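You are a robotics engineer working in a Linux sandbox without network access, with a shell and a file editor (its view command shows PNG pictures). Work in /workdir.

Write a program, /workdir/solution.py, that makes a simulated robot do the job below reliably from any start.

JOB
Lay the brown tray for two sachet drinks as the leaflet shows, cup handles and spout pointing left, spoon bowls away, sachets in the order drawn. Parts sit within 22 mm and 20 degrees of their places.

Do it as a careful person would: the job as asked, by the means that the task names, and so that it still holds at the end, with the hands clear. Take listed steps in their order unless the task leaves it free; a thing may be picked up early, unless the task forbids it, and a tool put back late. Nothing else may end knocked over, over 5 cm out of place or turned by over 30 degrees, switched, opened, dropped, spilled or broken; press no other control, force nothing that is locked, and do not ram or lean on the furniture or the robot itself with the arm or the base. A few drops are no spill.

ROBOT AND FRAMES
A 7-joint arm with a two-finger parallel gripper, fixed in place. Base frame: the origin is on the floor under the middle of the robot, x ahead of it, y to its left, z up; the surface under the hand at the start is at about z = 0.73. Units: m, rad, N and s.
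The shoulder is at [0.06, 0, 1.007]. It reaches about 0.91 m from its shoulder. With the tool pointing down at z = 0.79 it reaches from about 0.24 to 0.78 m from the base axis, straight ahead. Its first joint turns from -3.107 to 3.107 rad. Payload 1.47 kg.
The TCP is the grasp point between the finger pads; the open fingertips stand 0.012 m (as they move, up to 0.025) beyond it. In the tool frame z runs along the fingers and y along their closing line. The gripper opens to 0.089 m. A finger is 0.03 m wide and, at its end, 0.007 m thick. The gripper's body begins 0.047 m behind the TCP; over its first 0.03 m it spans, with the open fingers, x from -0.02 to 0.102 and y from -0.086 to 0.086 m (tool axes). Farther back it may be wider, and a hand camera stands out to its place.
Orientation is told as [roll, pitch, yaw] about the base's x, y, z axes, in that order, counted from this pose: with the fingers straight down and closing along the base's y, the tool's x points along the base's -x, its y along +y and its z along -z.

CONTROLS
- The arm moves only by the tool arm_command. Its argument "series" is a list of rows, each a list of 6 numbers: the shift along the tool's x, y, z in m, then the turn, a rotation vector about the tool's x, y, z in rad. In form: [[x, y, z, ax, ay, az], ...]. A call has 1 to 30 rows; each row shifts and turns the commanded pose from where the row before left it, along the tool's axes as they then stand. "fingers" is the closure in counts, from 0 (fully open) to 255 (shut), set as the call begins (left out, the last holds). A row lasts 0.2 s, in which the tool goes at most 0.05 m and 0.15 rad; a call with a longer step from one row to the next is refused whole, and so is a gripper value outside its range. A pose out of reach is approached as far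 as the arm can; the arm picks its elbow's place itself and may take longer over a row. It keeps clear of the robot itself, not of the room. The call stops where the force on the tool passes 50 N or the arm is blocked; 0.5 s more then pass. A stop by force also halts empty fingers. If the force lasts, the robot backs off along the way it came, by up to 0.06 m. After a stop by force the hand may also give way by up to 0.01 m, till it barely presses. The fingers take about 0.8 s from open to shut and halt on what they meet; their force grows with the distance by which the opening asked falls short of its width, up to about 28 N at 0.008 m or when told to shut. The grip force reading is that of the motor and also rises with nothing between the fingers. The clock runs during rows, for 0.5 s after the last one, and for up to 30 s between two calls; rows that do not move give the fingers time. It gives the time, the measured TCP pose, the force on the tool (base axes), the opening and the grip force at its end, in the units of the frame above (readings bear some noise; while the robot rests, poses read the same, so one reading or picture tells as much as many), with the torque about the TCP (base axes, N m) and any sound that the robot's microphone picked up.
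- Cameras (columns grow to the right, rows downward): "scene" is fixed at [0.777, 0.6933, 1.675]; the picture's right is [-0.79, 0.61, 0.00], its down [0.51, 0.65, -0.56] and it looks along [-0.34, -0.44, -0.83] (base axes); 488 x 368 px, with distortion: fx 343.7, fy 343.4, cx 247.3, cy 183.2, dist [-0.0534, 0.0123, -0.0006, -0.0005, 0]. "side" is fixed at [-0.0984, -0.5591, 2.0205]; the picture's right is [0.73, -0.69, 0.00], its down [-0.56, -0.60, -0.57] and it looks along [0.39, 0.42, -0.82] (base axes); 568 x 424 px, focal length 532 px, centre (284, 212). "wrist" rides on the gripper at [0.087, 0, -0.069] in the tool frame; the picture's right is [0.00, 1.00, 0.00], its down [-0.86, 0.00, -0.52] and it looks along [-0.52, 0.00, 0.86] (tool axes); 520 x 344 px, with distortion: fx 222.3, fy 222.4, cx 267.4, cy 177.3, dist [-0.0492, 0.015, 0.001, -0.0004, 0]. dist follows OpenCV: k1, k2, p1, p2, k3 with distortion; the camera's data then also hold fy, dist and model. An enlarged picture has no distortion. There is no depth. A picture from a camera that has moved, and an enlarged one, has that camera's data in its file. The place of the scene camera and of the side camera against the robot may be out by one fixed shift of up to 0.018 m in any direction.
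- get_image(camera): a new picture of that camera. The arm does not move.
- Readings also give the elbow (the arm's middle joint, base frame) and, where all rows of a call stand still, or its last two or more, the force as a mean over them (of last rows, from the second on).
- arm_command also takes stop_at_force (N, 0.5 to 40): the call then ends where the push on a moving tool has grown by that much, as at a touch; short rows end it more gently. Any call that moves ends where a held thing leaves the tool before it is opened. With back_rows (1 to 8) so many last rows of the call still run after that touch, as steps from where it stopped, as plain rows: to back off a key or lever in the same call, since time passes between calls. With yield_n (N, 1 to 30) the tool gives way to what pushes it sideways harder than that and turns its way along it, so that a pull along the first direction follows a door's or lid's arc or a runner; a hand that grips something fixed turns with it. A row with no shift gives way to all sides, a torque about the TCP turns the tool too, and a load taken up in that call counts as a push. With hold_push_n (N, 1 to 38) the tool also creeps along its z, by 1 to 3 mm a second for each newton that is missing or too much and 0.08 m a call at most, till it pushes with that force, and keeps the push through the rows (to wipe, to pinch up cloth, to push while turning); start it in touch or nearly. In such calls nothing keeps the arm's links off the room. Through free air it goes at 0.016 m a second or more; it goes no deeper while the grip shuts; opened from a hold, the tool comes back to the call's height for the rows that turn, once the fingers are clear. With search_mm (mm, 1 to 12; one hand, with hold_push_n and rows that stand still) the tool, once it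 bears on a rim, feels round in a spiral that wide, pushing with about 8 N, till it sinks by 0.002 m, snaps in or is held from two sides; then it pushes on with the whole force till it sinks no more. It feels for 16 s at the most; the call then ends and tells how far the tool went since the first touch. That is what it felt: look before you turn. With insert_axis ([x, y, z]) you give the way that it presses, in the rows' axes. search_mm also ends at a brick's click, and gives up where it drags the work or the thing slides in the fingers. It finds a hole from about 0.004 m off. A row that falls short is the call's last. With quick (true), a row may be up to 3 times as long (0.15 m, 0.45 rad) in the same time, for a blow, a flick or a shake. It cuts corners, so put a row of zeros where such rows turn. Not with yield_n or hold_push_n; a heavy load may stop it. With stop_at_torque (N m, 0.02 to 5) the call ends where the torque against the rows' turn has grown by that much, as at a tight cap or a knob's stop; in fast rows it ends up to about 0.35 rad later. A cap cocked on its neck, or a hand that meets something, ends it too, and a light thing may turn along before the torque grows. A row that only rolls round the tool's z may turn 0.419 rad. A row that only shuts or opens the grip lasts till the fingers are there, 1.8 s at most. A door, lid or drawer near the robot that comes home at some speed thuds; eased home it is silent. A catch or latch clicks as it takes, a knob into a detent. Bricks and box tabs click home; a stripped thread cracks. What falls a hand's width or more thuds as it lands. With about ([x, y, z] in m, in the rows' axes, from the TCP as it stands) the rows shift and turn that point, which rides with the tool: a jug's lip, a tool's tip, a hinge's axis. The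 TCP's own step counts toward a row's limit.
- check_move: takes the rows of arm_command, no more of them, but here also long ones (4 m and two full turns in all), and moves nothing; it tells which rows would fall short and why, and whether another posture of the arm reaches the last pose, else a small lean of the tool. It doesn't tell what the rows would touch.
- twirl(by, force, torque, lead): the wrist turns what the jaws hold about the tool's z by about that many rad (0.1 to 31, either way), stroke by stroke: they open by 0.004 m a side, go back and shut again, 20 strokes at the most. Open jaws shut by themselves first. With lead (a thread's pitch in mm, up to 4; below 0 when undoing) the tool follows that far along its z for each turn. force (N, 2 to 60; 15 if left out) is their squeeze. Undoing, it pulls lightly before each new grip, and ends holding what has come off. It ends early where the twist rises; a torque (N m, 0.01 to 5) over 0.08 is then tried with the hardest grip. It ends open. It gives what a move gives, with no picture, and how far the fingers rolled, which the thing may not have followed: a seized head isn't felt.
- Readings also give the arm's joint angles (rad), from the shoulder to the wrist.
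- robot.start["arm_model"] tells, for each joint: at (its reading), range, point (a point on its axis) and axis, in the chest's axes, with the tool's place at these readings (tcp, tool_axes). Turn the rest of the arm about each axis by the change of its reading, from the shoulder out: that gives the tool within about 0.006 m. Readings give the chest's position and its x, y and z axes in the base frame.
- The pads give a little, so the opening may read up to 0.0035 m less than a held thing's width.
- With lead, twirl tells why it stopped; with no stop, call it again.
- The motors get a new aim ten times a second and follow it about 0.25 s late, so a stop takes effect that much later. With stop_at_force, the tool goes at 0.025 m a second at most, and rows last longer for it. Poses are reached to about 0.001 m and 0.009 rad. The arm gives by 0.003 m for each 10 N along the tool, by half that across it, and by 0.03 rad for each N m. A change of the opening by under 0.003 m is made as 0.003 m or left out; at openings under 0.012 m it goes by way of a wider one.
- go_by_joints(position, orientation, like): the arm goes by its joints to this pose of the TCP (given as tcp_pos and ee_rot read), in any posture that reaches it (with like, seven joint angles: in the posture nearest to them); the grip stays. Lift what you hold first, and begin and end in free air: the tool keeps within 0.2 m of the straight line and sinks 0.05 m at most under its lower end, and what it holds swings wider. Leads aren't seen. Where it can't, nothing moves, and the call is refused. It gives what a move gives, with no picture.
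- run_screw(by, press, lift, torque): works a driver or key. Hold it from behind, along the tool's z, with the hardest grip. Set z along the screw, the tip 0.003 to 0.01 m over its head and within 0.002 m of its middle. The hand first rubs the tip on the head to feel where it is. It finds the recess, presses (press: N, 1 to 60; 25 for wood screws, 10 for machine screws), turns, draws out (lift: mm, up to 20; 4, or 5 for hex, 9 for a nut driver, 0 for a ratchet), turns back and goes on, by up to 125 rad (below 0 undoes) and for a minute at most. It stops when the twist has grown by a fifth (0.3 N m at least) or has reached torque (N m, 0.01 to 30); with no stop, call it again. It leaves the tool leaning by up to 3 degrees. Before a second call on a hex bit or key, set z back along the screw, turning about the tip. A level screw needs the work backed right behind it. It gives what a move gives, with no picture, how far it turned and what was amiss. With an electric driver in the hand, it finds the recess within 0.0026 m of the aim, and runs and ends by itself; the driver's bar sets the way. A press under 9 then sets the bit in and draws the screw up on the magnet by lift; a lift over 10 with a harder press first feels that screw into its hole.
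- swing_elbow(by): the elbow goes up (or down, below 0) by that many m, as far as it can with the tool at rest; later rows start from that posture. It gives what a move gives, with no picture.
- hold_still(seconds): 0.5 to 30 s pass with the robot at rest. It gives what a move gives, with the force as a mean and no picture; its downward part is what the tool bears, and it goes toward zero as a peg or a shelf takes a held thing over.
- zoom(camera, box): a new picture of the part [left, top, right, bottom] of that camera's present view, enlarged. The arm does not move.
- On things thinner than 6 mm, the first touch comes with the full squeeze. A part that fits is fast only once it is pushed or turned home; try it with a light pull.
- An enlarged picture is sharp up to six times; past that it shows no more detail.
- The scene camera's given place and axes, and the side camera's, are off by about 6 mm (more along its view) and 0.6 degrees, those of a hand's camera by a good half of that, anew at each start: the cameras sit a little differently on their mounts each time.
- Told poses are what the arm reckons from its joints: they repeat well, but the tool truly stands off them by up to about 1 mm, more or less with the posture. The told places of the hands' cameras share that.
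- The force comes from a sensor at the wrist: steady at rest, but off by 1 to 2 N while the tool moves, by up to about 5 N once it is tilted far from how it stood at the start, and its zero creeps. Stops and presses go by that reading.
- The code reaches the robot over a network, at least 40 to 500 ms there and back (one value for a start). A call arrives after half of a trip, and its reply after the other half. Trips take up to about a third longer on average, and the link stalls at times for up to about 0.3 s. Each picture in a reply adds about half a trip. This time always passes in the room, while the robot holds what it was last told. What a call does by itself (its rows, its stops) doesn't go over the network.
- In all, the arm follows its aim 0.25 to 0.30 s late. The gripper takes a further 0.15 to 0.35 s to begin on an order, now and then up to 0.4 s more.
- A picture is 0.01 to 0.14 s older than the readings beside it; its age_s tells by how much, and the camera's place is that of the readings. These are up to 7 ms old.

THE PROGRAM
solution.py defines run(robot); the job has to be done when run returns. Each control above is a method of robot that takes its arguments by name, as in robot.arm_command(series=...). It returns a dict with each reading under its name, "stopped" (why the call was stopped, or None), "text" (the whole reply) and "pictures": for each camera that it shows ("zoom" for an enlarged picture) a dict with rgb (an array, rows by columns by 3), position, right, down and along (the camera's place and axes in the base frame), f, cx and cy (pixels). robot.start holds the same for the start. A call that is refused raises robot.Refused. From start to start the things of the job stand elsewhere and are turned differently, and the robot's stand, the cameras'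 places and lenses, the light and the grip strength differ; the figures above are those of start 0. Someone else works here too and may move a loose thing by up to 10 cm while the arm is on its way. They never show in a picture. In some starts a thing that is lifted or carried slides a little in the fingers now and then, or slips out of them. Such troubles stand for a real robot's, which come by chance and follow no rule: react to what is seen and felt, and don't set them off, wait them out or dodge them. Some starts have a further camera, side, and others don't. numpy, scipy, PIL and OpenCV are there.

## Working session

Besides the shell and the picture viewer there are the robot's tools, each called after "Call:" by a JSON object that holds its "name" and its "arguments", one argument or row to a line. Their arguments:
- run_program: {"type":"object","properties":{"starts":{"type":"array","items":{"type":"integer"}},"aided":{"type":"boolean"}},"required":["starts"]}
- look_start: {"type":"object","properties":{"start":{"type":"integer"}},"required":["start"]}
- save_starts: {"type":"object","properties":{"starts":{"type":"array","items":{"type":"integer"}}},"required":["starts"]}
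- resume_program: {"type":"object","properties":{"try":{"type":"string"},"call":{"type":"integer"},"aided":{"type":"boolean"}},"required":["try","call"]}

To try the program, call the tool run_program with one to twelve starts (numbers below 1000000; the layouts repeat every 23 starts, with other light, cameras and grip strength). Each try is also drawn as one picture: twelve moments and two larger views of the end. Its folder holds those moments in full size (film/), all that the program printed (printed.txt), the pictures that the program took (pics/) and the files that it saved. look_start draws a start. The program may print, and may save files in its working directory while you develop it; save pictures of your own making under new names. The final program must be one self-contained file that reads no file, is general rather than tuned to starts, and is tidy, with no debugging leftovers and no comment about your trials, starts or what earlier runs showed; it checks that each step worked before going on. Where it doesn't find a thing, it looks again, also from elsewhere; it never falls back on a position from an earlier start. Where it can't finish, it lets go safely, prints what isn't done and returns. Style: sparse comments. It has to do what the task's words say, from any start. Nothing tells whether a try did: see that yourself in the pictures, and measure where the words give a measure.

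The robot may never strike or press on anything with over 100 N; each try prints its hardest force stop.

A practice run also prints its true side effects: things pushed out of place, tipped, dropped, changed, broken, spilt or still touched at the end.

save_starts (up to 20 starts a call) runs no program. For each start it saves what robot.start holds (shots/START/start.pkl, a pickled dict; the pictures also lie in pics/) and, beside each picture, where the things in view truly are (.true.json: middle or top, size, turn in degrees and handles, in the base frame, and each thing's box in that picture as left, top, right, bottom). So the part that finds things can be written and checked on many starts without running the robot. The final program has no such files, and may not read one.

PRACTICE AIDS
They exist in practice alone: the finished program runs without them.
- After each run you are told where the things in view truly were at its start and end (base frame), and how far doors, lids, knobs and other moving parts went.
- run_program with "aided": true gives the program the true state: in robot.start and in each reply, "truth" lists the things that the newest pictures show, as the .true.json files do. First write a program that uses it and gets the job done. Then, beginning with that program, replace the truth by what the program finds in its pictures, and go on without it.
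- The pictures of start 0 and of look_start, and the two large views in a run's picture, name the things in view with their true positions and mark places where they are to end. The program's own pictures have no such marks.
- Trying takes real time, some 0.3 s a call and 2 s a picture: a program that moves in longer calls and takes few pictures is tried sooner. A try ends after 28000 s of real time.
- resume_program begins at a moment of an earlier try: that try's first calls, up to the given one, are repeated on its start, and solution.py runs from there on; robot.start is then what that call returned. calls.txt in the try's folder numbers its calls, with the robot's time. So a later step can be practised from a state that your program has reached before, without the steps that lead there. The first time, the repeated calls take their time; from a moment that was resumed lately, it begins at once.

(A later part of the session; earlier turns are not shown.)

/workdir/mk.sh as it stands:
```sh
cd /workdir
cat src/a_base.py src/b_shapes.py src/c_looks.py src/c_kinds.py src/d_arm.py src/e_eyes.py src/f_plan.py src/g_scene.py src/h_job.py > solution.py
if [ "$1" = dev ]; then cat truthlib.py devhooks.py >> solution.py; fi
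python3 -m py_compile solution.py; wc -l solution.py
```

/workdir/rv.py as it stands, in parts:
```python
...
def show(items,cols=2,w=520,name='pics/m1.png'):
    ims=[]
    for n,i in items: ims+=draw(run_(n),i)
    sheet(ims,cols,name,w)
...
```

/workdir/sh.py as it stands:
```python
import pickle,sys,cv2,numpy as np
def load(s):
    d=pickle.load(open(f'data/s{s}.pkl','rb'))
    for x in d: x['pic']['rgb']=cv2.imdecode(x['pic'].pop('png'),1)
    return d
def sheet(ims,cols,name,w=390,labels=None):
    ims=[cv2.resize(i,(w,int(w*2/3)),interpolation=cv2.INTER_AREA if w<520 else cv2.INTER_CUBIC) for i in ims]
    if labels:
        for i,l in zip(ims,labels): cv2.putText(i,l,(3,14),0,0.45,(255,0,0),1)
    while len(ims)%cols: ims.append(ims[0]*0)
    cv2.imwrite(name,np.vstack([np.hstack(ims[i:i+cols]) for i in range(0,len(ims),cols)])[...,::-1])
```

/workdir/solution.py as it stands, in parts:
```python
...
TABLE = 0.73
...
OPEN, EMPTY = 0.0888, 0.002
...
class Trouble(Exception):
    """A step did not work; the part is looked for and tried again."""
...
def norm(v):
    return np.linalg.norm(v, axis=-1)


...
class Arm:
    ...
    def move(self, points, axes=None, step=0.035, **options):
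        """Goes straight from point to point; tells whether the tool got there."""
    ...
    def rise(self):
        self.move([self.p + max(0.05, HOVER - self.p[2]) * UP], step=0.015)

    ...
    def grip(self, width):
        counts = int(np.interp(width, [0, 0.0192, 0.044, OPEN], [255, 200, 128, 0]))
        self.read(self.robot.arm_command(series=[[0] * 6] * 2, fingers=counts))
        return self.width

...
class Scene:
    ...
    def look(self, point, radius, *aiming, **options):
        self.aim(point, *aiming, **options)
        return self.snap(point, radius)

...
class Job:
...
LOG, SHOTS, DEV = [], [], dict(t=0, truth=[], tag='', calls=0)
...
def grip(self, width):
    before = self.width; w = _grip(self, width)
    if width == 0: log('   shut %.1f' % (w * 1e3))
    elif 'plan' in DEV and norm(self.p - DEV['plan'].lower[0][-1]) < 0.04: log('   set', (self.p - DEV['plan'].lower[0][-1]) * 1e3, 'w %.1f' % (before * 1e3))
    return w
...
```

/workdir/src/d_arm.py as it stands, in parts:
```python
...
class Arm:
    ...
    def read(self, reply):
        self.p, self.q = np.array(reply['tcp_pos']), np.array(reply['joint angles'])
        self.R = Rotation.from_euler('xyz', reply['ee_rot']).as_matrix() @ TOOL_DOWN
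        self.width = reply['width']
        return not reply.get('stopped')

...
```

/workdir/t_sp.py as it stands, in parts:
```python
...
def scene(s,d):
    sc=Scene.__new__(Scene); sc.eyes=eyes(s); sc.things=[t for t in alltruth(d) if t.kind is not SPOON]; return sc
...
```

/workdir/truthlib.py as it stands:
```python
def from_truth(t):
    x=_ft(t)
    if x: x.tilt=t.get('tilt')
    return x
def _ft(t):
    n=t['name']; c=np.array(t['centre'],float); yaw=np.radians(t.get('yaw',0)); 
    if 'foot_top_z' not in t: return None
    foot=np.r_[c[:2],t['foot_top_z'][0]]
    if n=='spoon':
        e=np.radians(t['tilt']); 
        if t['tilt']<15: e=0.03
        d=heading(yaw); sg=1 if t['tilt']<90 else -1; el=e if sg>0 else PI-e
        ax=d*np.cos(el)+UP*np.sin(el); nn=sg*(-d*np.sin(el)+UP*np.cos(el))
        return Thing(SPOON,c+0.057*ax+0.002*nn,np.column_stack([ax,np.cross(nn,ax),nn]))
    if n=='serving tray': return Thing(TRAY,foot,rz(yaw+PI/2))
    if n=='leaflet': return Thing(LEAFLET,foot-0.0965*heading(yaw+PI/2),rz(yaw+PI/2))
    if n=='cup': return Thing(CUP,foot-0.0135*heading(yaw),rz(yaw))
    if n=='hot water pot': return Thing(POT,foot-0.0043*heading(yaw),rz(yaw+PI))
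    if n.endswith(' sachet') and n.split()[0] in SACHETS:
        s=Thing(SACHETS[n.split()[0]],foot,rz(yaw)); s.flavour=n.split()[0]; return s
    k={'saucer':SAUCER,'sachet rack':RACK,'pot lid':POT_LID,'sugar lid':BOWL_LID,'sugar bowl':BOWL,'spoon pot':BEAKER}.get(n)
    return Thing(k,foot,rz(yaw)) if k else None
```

View /workdir/runs/021_start305/film.png

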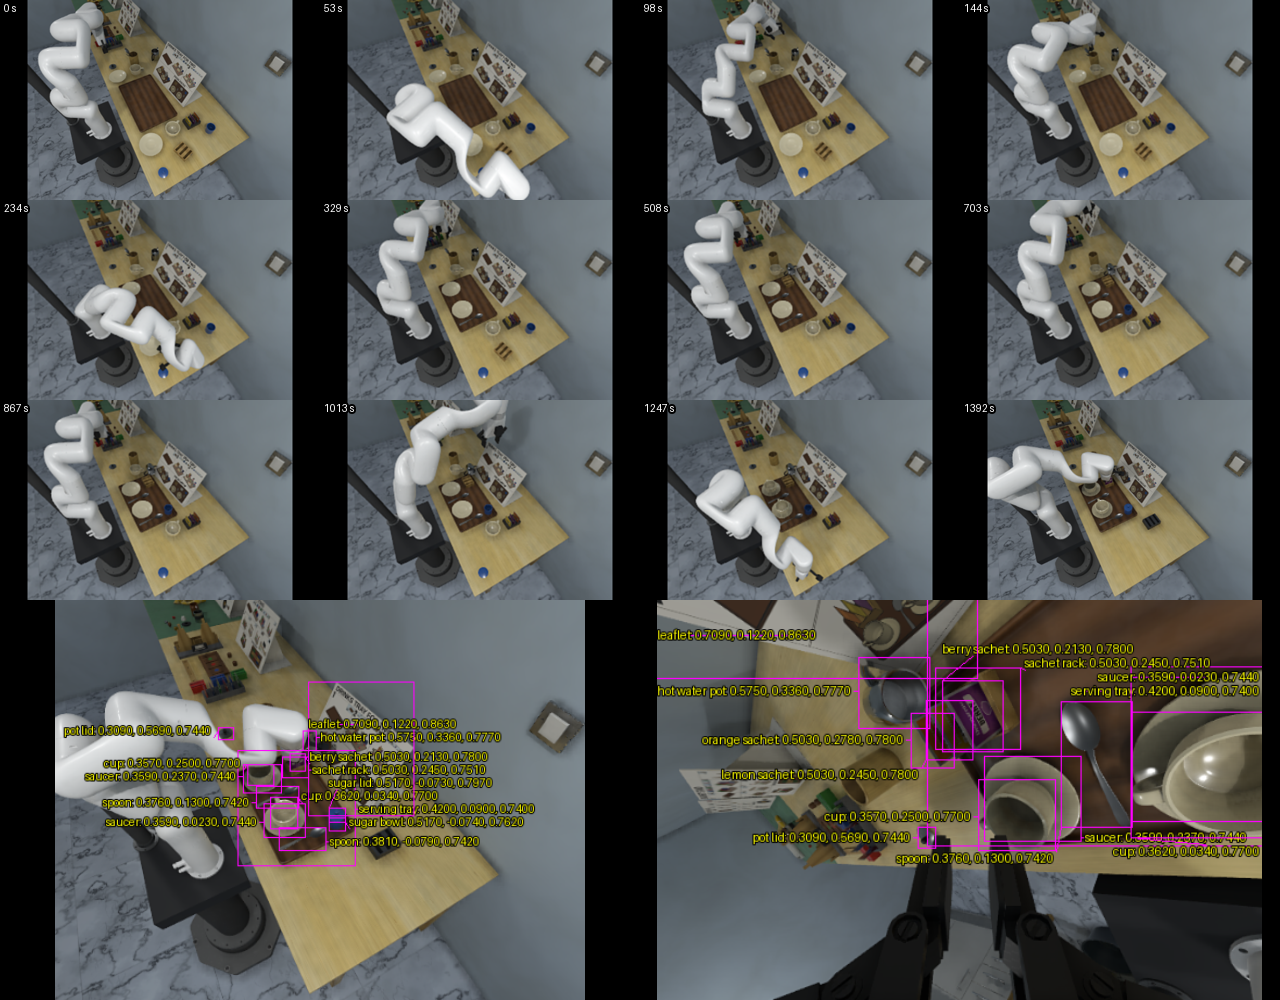

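```bash
cd /workdir && cat vt.py | head -40; cat > /tmp/a.py <<'E'
exec(open('rv.py').read())
show([('021_start305',105),('021_start305',118)],cols=2,w=620)
E
OMP_NUM_THREADS=1 python3 /tmp/a.py; sed -n 1,12p runs/021_start305/log.txt | cut -c1-170; sed -n 50,56p runs/021_start311/calls.txt | cut -c1-400
```

```text
import sys,os,time,glob
from sh import *
for f in ('a_base','b_shapes','c_looks','c_kinds','d_arm','e_eyes','f_plan','g_scene'): exec(open(f'src/{f}.py').read())
exec(open('truthlib.py').read())
np.set_printoptions(precision=2,suppress=True,linewidth=190)
ALL=[100,101,103,104,106,108,109,110,113]
def truths(x): return [t for t in (from_truth(t) for t in x['truth'] if 'centre' in t) if t and abs(t.p[1])<0.75]
def tablecol(e,d):
    g=np.array([[x,y,TABLE] for x in np.arange(0.3,0.8,0.01) for y in np.arange(-0.5,0.5,0.01) if abs(y)>0.25])
    e.table=np.zeros(3,np.float32)
    e.table=np.nanmedian(np.vstack([e.sample(View(x['pic']),g[None])[0] for x in d[:5]]),axis=0)
CAL=pickle.load(open('data/cal.pkl','rb'))
def eyes(s):
    e=Eyes(); e.mount,e.table=CAL[s]; return e
def ontray(t,ts):
    tr=[x for x in ts if x.kind is TRAY]
    return bool(tr) and (np.abs(tr[0].local(t.p))[:2]<[0.145,0.225]).all()
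def rect(e,x,P):
    v=View(x['pic']); p,R=e.camera(v); q=(P-p)@R; uv=(q[...,:2]/q[...,2:]*v.f+v.centre).astype(np.float32)
    return cv2.remap(x['pic']['rgb'],uv,None,cv2.INTER_CUBIC)
def loadg(s):
    d=pickle.load(open(f'data/g{s}.pkl','rb')); return d['shots']
def spins(n,span=2*PI): return turn(np.outer(np.arange(n)*span/n,UP))
def alltruth(d):
    out=[]
    for x in d[:14]:
        for t in truths(x):
            if not any(t.kind is u.kind and norm(t.p-u.p)<0.01 for u in out): out.append(t)
    m=np.mean([t.p for t in out if 'sachet' in t.kind.name],0); out.append(Thing(HOLDER,np.r_[m[:2],TABLE],rz(PI/2)))
    return out
   0 #0 SWEEP 0 
  38 #14   fit[6] sugar lid 0.71 at [ 294.2 -413.6  730. ] moved [-2.2  0.5  0. ] yaw 0 tilt 0  cpu 0.2
  61 #32 calib True 9 [-2.   0.2  0.5  0.8  7.4  3.6] 
  66 #36   fit[17] cup 0.77 at [466.7 401.1 730. ] moved [ 2.9 -1.4  0. ] yaw -25 tilt 0  cpu 0.6
  71 #40   fit[19] cup 0.78 at [ 467.8 -218.3  730. ] moved [-1.3  0.4  0. ] yaw 25 tilt 0  cpu 0.4
  77 #44   fit[21] saucer 0.82 at [ 304.8 -232.9  730. ] moved [-2.3  0.6  0. ] yaw 0 tilt 0  cpu 0.2
  82 #48   fit[23] saucer 0.86 at [310.4 425.9 730. ] moved [2.6 0.3 0. ] yaw 0 tilt 0  cpu 0.1
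  86 #52   fit[25] pot lid 0.70 at [309.  570.6 730. ] moved [ 2.8 -0.4  0. ] yaw 0 tilt 0  cpu 0.1
  92 #56   fit[27] sugar lid 0.71 at [ 293.7 -413.6  730. ] moved [0.4 0.1 0. ] yaw 0 tilt 0  cpu 0.2
  98 #60   fit[29] pot 0.57 at [698.5 490.8 730. ] moved [ 2.7 -1.3  0. ] yaw 39 tilt 0  cpu 0.5
 104 #64   fit[31] rack 0.65 at [ 456.7 -367.2  730. ] moved [-1.4  0.3  0. ] yaw 15 tilt 0  cpu 0.8
 108 #68   fit[33] spoon beaker 0.46 at [502.5 526.2 730. ] moved [ 1.4 -0.5  0. ] yaw 0 tilt 0  cpu 0.1
50 93.4 s zoom
51 95.1 s go_by_joints
52 95.2 s zoom
53 97.5 s go_by_joints
54 97.7 s zoom
55 99.2 s go_by_joints
56 99.4 s zoom
```

View /workdir/pics/m1.png

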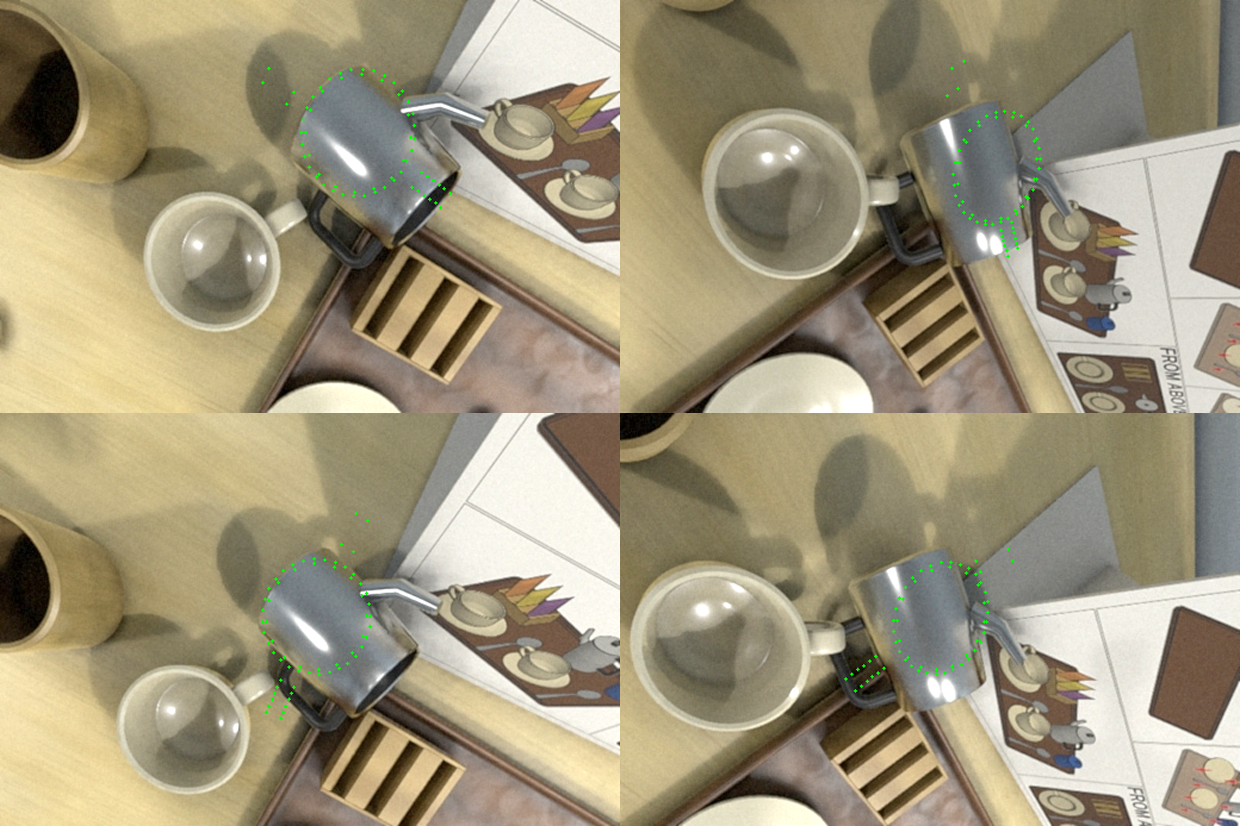

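```bash
cd /workdir && for f in runs/*/log.txt; do grep -H -B3 -A6 "held thing left" $f | grep -E "plan\[|held thing|fit\[" | grep -v tray | cut -c1-190; done; echo; grep -l "left the tool" runs/*/printed.txt runs/*/log.txt 2>/dev/null| xargs -n1 dirname | sort -u | tr '\n' ' '; ls runs | wc -l; grep -h "plan\[" -B4 runs/021*/log.txt | grep -E "LAY|plan\[" | awk '/LAY/{n=$4" "$5} /plan/{for(i=1;i<=NF;i++) if($i=="h") print n, $(i+1)}' | sort | awk '{k=$1" "(NF>2?$2:""); v[k]=v[k]" "$NF} END{for(k in v) print k, v[k]}' | sort
```

```text
runs/017_start103/log.txt:    lost sugar lid w 0.0 from grip [-0.2 -0.3 75.1] stopped in row 6: the held thing left the tool; th
runs/017_start103/log.txt:    lost pot lid w 0.0 from grip [  66.6 -227.3  131.5] stopped in row 8: the held thing left the tool; th
runs/017_start103/log.txt:    lost pot lid w 0.0 from grip [ 0.2 -0.4 85.9] stopped in row 7: the held thing left the tool; th
runs/018_start0/log.txt- 331 #222   fit[99] spoon 0.61 at [493.4 483.  853.3] moved [0.2 0.2 1.1] yaw -130 tilt 53 err [ 1.5  1.5 -0. ] yaw 0 truetilt 49 cpu 0.1
runs/018_start0/log.txt- 331 #222    plan[2] tilt 12 open 50 cost 0.3 skew 0 h 0.99 cpu 0.4
runs/018_start0/log.txt: 351 #229       stopped stopped in row 19: the held thing left the tool; the commanded pose is now the measured on w 0.0
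runs/018_start0/log.txt- 362 #239   fit[103] spoon 0.66 at [530.  -72.1 746.1] moved [  52.4   40.1 -107.2] yaw 106 tilt 2 err [ 0.6  1.5 -5.6] yaw -1 truetilt 6 cpu 2.4
runs/018_start0/log.txt- 362 #239    plan[3] tilt 36 open 50 cost 0.3 skew 0 h 0.80 cpu 0.1
runs/019_start210/log.txt- 377 #218   fit[84] rack 0.69 at [ 816.9 -325.4  730. ] moved [0.2 0.2 0. ] yaw 76 tilt 0 err [-0.1 -0.4  0. ] yaw 0 truetilt 0 cpu 1.1
runs/019_start210/log.txt- 377 #218    plan[4] tilt 32 open 89 cost 0.6 skew 0.0 h 0.88 cpu 0.3
runs/019_start210/log.txt: 393 #224       stopped stopped in row 8: the held thing left the tool; the commanded pose is now the measured one w 6.8
runs/019_start210/log.txt- 414 #238   fit[89] rack 0.70 at [ 814.7 -329.9  730. ] moved [-2.1 -4.5  0. ] yaw 87 tilt 0 err [-0.3 -0.9  0. ] yaw -0 truetilt 0 cpu 1.1
runs/019_start210/log.txt- 414 #238    plan[5] tilt 32 open 89 cost 0.6 skew 0.0 h 0.88 cpu 0.2
runs/020_start201/log.txt- 252 #161   fit[66] spoon 0.53 at [486.9 561.  860.7] moved [-0.5 -0.3  0.6] yaw 171 tilt 125 err [-1.7  1.5  4.5] yaw 1 truetilt 122 cpu 0.2
runs/020_start201/log.txt- 252 #161    plan[3] tilt 75 open 50 cost 0.0 skew 0 h 0.97 cpu 2.1
runs/020_start201/log.txt: 268 #168       stopped stopped in row 5: the held thing left the tool; the commanded pose is now the measured one w 0.0
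runs/021_start300/log.txt- 265 #139   fit[63] saucer 0.84 at [ 296.8 -362.9  730. ] moved [0. 0. 0.] yaw 0 tilt 0  cpu 0.1
runs/021_start300/log.txt- 265 #139    plan[1] tilt 50 open 16 cost 0.0 skew 0.0 h 0.84 cpu 0.4
runs/021_start300/log.txt: 282 #146       stopped stopped in row 7: the held thing left the tool; the commanded pose is now the measured one w 0.0
runs/021_start300/log.txt- 297 #156   fit[68] saucer 0.82 at [ 292.8 -369.3  730. ] moved [-3.1 -6.5  0. ] yaw 0 tilt 0  cpu 0.2
runs/021_start300/log.txt- 297 #156    plan[2] tilt 50 open 16 cost 0.0 skew 0.0 h 0.84 cpu 0.3
runs/021_start305/log.txt- 385 #226   fit[88] rack 0.66 at [ 456.8 -367.2  730. ] moved [0.1 0.  0. ] yaw 15 tilt 0  cpu 0.8
runs/021_start305/log.txt- 385 #226    plan[4] tilt 0 open 89 cost 0.0 skew 0.0 h 0.85 cpu 0.2
runs/021_start305/log.txt: 400 #232       stopped stopped in row 7: the held thing left the tool; the commanded pose is now the measured one w 63.2
runs/021_start305/log.txt- 414 #242   fit[93] rack 0.65 at [ 448.3 -368.6  730. ] moved [-8.5 -1.7  0. ] yaw 15 tilt 0  cpu 0.6
runs/021_start305/log.txt- 414 #242    plan[5] tilt 0 open 89 cost 0.0 skew 0.0 h 0.85 cpu 0.2
runs/021_start305/log.txt- 462 #267   fit[100] pot 0.56 at [698.6 490.9 730. ] moved [0.1 0.1 0. ] yaw 39 tilt 0  cpu 0.4
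runs/021_start305/log.txt- 462 #267    plan[6] tilt 22 open 89 cost 0.4 skew 0.0 h 0.88 cpu 0.3
runs/021_start305/log.txt: 476 #274       stopped stopped in row 8: the held thing left the tool; the commanded pose is now the measured one w 18.3
runs/021_start305/log.txt- 488 #284   fit[105] pot 0.10 at [578.8 356.4 730. ] moved [46.4 -4.5  0. ] yaw 89 tilt 0  cpu 0.9
runs/021_start305/log.txt- 492 #288   fit[107] pot 0.12 at [577.2 357.  730. ] moved [44.9 -3.9  0. ] yaw 25 tilt 0  cpu 0.5
runs/021_start309/log.txt- 628 #354   fit[123] sugar lid 0.72 at [ 615.7 -430.8  730. ] moved [-0.1 -0.3  0. ] yaw 0 tilt 0  cpu 0.2
runs/021_start309/log.txt- 628 #354    plan[9] tilt 12 open 36 cost 0.2 skew 0.0 h 0.87 cpu 0.6
runs/021_start309/log.txt: 644 #361       stopped stopped in row 10: the held thing left the tool; the commanded pose is now the measured on w 0.0
runs/021_start309/log.txt- 652 #367   fit[126] sugar bowl 0.49 at [ 515.9 -179.9  735. ] moved [-0.5 -0.8  0. ] yaw 0 tilt 0  cpu 0.2
runs/021_start309/log.txt- 656 #371   fit[128] sugar lid 0.67 at [ 499.6 -408.1  730. ] moved [ -6.1 -40.6   0. ] yaw 0 tilt 0  cpu 0.2
runs/021_start309/log.txt- 656 #371    plan[10] tilt 12 open 36 cost 0.2 skew 0.0 h 0.87 cpu 0.6

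runs/016_start15 runs/017_start103 runs/018_start0 runs/019_start210 runs/020_start201 runs/021_start300 runs/021_start305 runs/021_start309 64
berry sachet  0.90 0.90 0.90 0.90 0.90 0.90 0.90 0.92 0.92 0.94 0.94 0.94
left cup  0.84 0.84 0.84 0.84 0.84 0.84 0.84 0.84 0.84 0.84 0.84 0.84 0.90
left saucer  0.84 0.84 0.84 0.84 0.84 0.86 0.86 0.88 0.88 0.88 0.88 0.92
left spoon  0.98 0.98 0.98 0.98 0.98 0.99 1.00 1.00 1.00 1.00 1.01 1.01
lemon sachet  0.90 0.90 0.90 0.90 0.90 0.90 0.90 0.92 0.92 0.92 0.92 0.92
orange sachet  0.92 0.92 0.92 0.92 0.92 0.92 0.92 0.92 0.92 0.92 0.92 0.92
pot   0.86 0.86 0.86 0.86 0.88 0.88 0.88 0.88 0.88 0.88 0.88 0.90 0.90
pot lid  0.90 0.90 0.90 0.90 0.90 0.90 0.90 0.90 0.90 0.90 0.90
rack   0.81 0.85 0.85 0.85 0.85 0.85 0.85 0.85 0.85 0.85 0.85 0.85 0.88
right cup  0.84 0.84 0.84 0.84 0.84 0.84 0.84 0.84 0.86 0.86 0.86 0.86 0.86
right saucer  0.84 0.84 0.84 0.84 0.84 0.84 0.84 0.84 0.84 0.84 0.84 0.88 0.88 0.99 0.99 0.99 0.99 0.99 0.99 0.99 0.99 0.99 0.99 0.99 1.00
sugar bowl  0.85 0.85 0.85 0.87 0.87 0.87 0.87 0.87 0.87 0.87 0.87 0.87 0.87
sugar lid  0.86 0.86 0.86 0.86 0.86 0.86 0.87 0.87 0.87 0.87 0.87 0.87 0.87 0.87
```

```bash
cd /workdir && cat > drops.py <<'E'


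# dev only: lets chosen parts go on their way, so that the recovery can be practised
NAMES = {'pot': 'hot water pot', 'rack': 'sachet rack'}
ALLN = ['left saucer', 'right saucer', 'right spoon', 'left spoon', 'rack', 'pot', 'sugar bowl', 'left cup', 'right cup', 'sugar lid', 'pot lid', 'orange sachet', 'lemon sachet', 'berry sachet']
DROP = dict(todo=None, gaveup=set(), count={})
_bring = Job.bring
def bring(self, part, plan, goal):
    if DROP['todo'] is None:
        DROP['rng'] = rng = np.random.default_rng(int(abs(self.scene.lens.f) * 1e4) % 100000)
        pool = POOL or ALLN; DROP['todo'] = set(rng.choice(pool, min(len(pool), NDROP), replace=False))
    name, rng, arm = DEV['tag'], DROP['rng'], self.arm
    if name not in DROP['todo']: return _bring(self, part, plan, goal)
    DROP['todo'].remove(name)
    points, axes = plan.carry; n = 1 if rng.random() < PTOP else int(rng.integers(2, len(points) - 1))
    arm.move([plan.pull, points[0]], [plan.R, axes[0]], step=0.015)
    if n > 1: arm.move(points[1:n], axes[1:n])
    arm.move(points[n - 1:n + 2], axes[n - 1:n + 2], fingers=int(np.interp(min(OPEN, plan.grip.width + 0.02), [0, 0.0192, 0.044, OPEN], [255, 200, 128, 0])))
    arm.grip(plan.grip.opening); guess = np.r_[(arm.p - arm.R @ plan.grip.R.T @ plan.grip.p)[:2], TABLE]
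    try: self.lost(part, plan)
    except AttributeError:
        part.p = np.r_[guess[:2], part.p[2]]; arm.rise()
    except Trouble: pass
    self.scene.look(guess, 0.25, 0.4)
    ts = [t for t in SHOTS[-1]['truth'] if t['name'] == NAMES.get(part.kind.name, part.kind.name) and 'centre' in t]
    t = min(ts, key=lambda t: norm(np.array(t['centre']) - guess)) if ts else {}
    say('DROP[%d]' % (len(SHOTS) - 1), name, n, 'at', np.array(t.get('centre', [0, 0, 0])) * 1e3, 'off %.0f' % (norm((np.array(t.get('centre', guess)) - guess)[:2]) * 1e3), 'tilt', t.get('tilt'))
    raise Trouble('dropped')
Job.bring = bring
_lay2 = Job.lay
def lay2(self, step):
    if DROP['count'].get(step.name, 0) >= 2: return
    try: _lay2(self, step)
    except Trouble as e:
        if 'nowhere' in str(e): DROP['count'][step.name] = 2
        if 'no way' in str(e): DROP['count'][step.name] = DROP['count'].get(step.name, 0) + 0.7
        if str(e) != 'dropped': raise
Job.lay = lay2
_say = say
def say(*a): (log if str(a[0]).startswith(('  fit', 'SWEEP')) else _say)(*a)
E
cat > mkd.sh <<'E'
# usage: sh mkd.sh NDROP PTOP "pool list"
sh mk.sh dev >/dev/null; echo "NDROP, PTOP, POOL = $1, $2, $3" >> solution.py; cat drops.py >> solution.py; python3 -m py_compile solution.py
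E
sh mkd.sh 5 0.25 "['left saucer','right saucer','right spoon','left spoon','rack','pot','sugar bowl','left cup','right cup','sugar lid','pot lid']"
```

```text
(no output)
```

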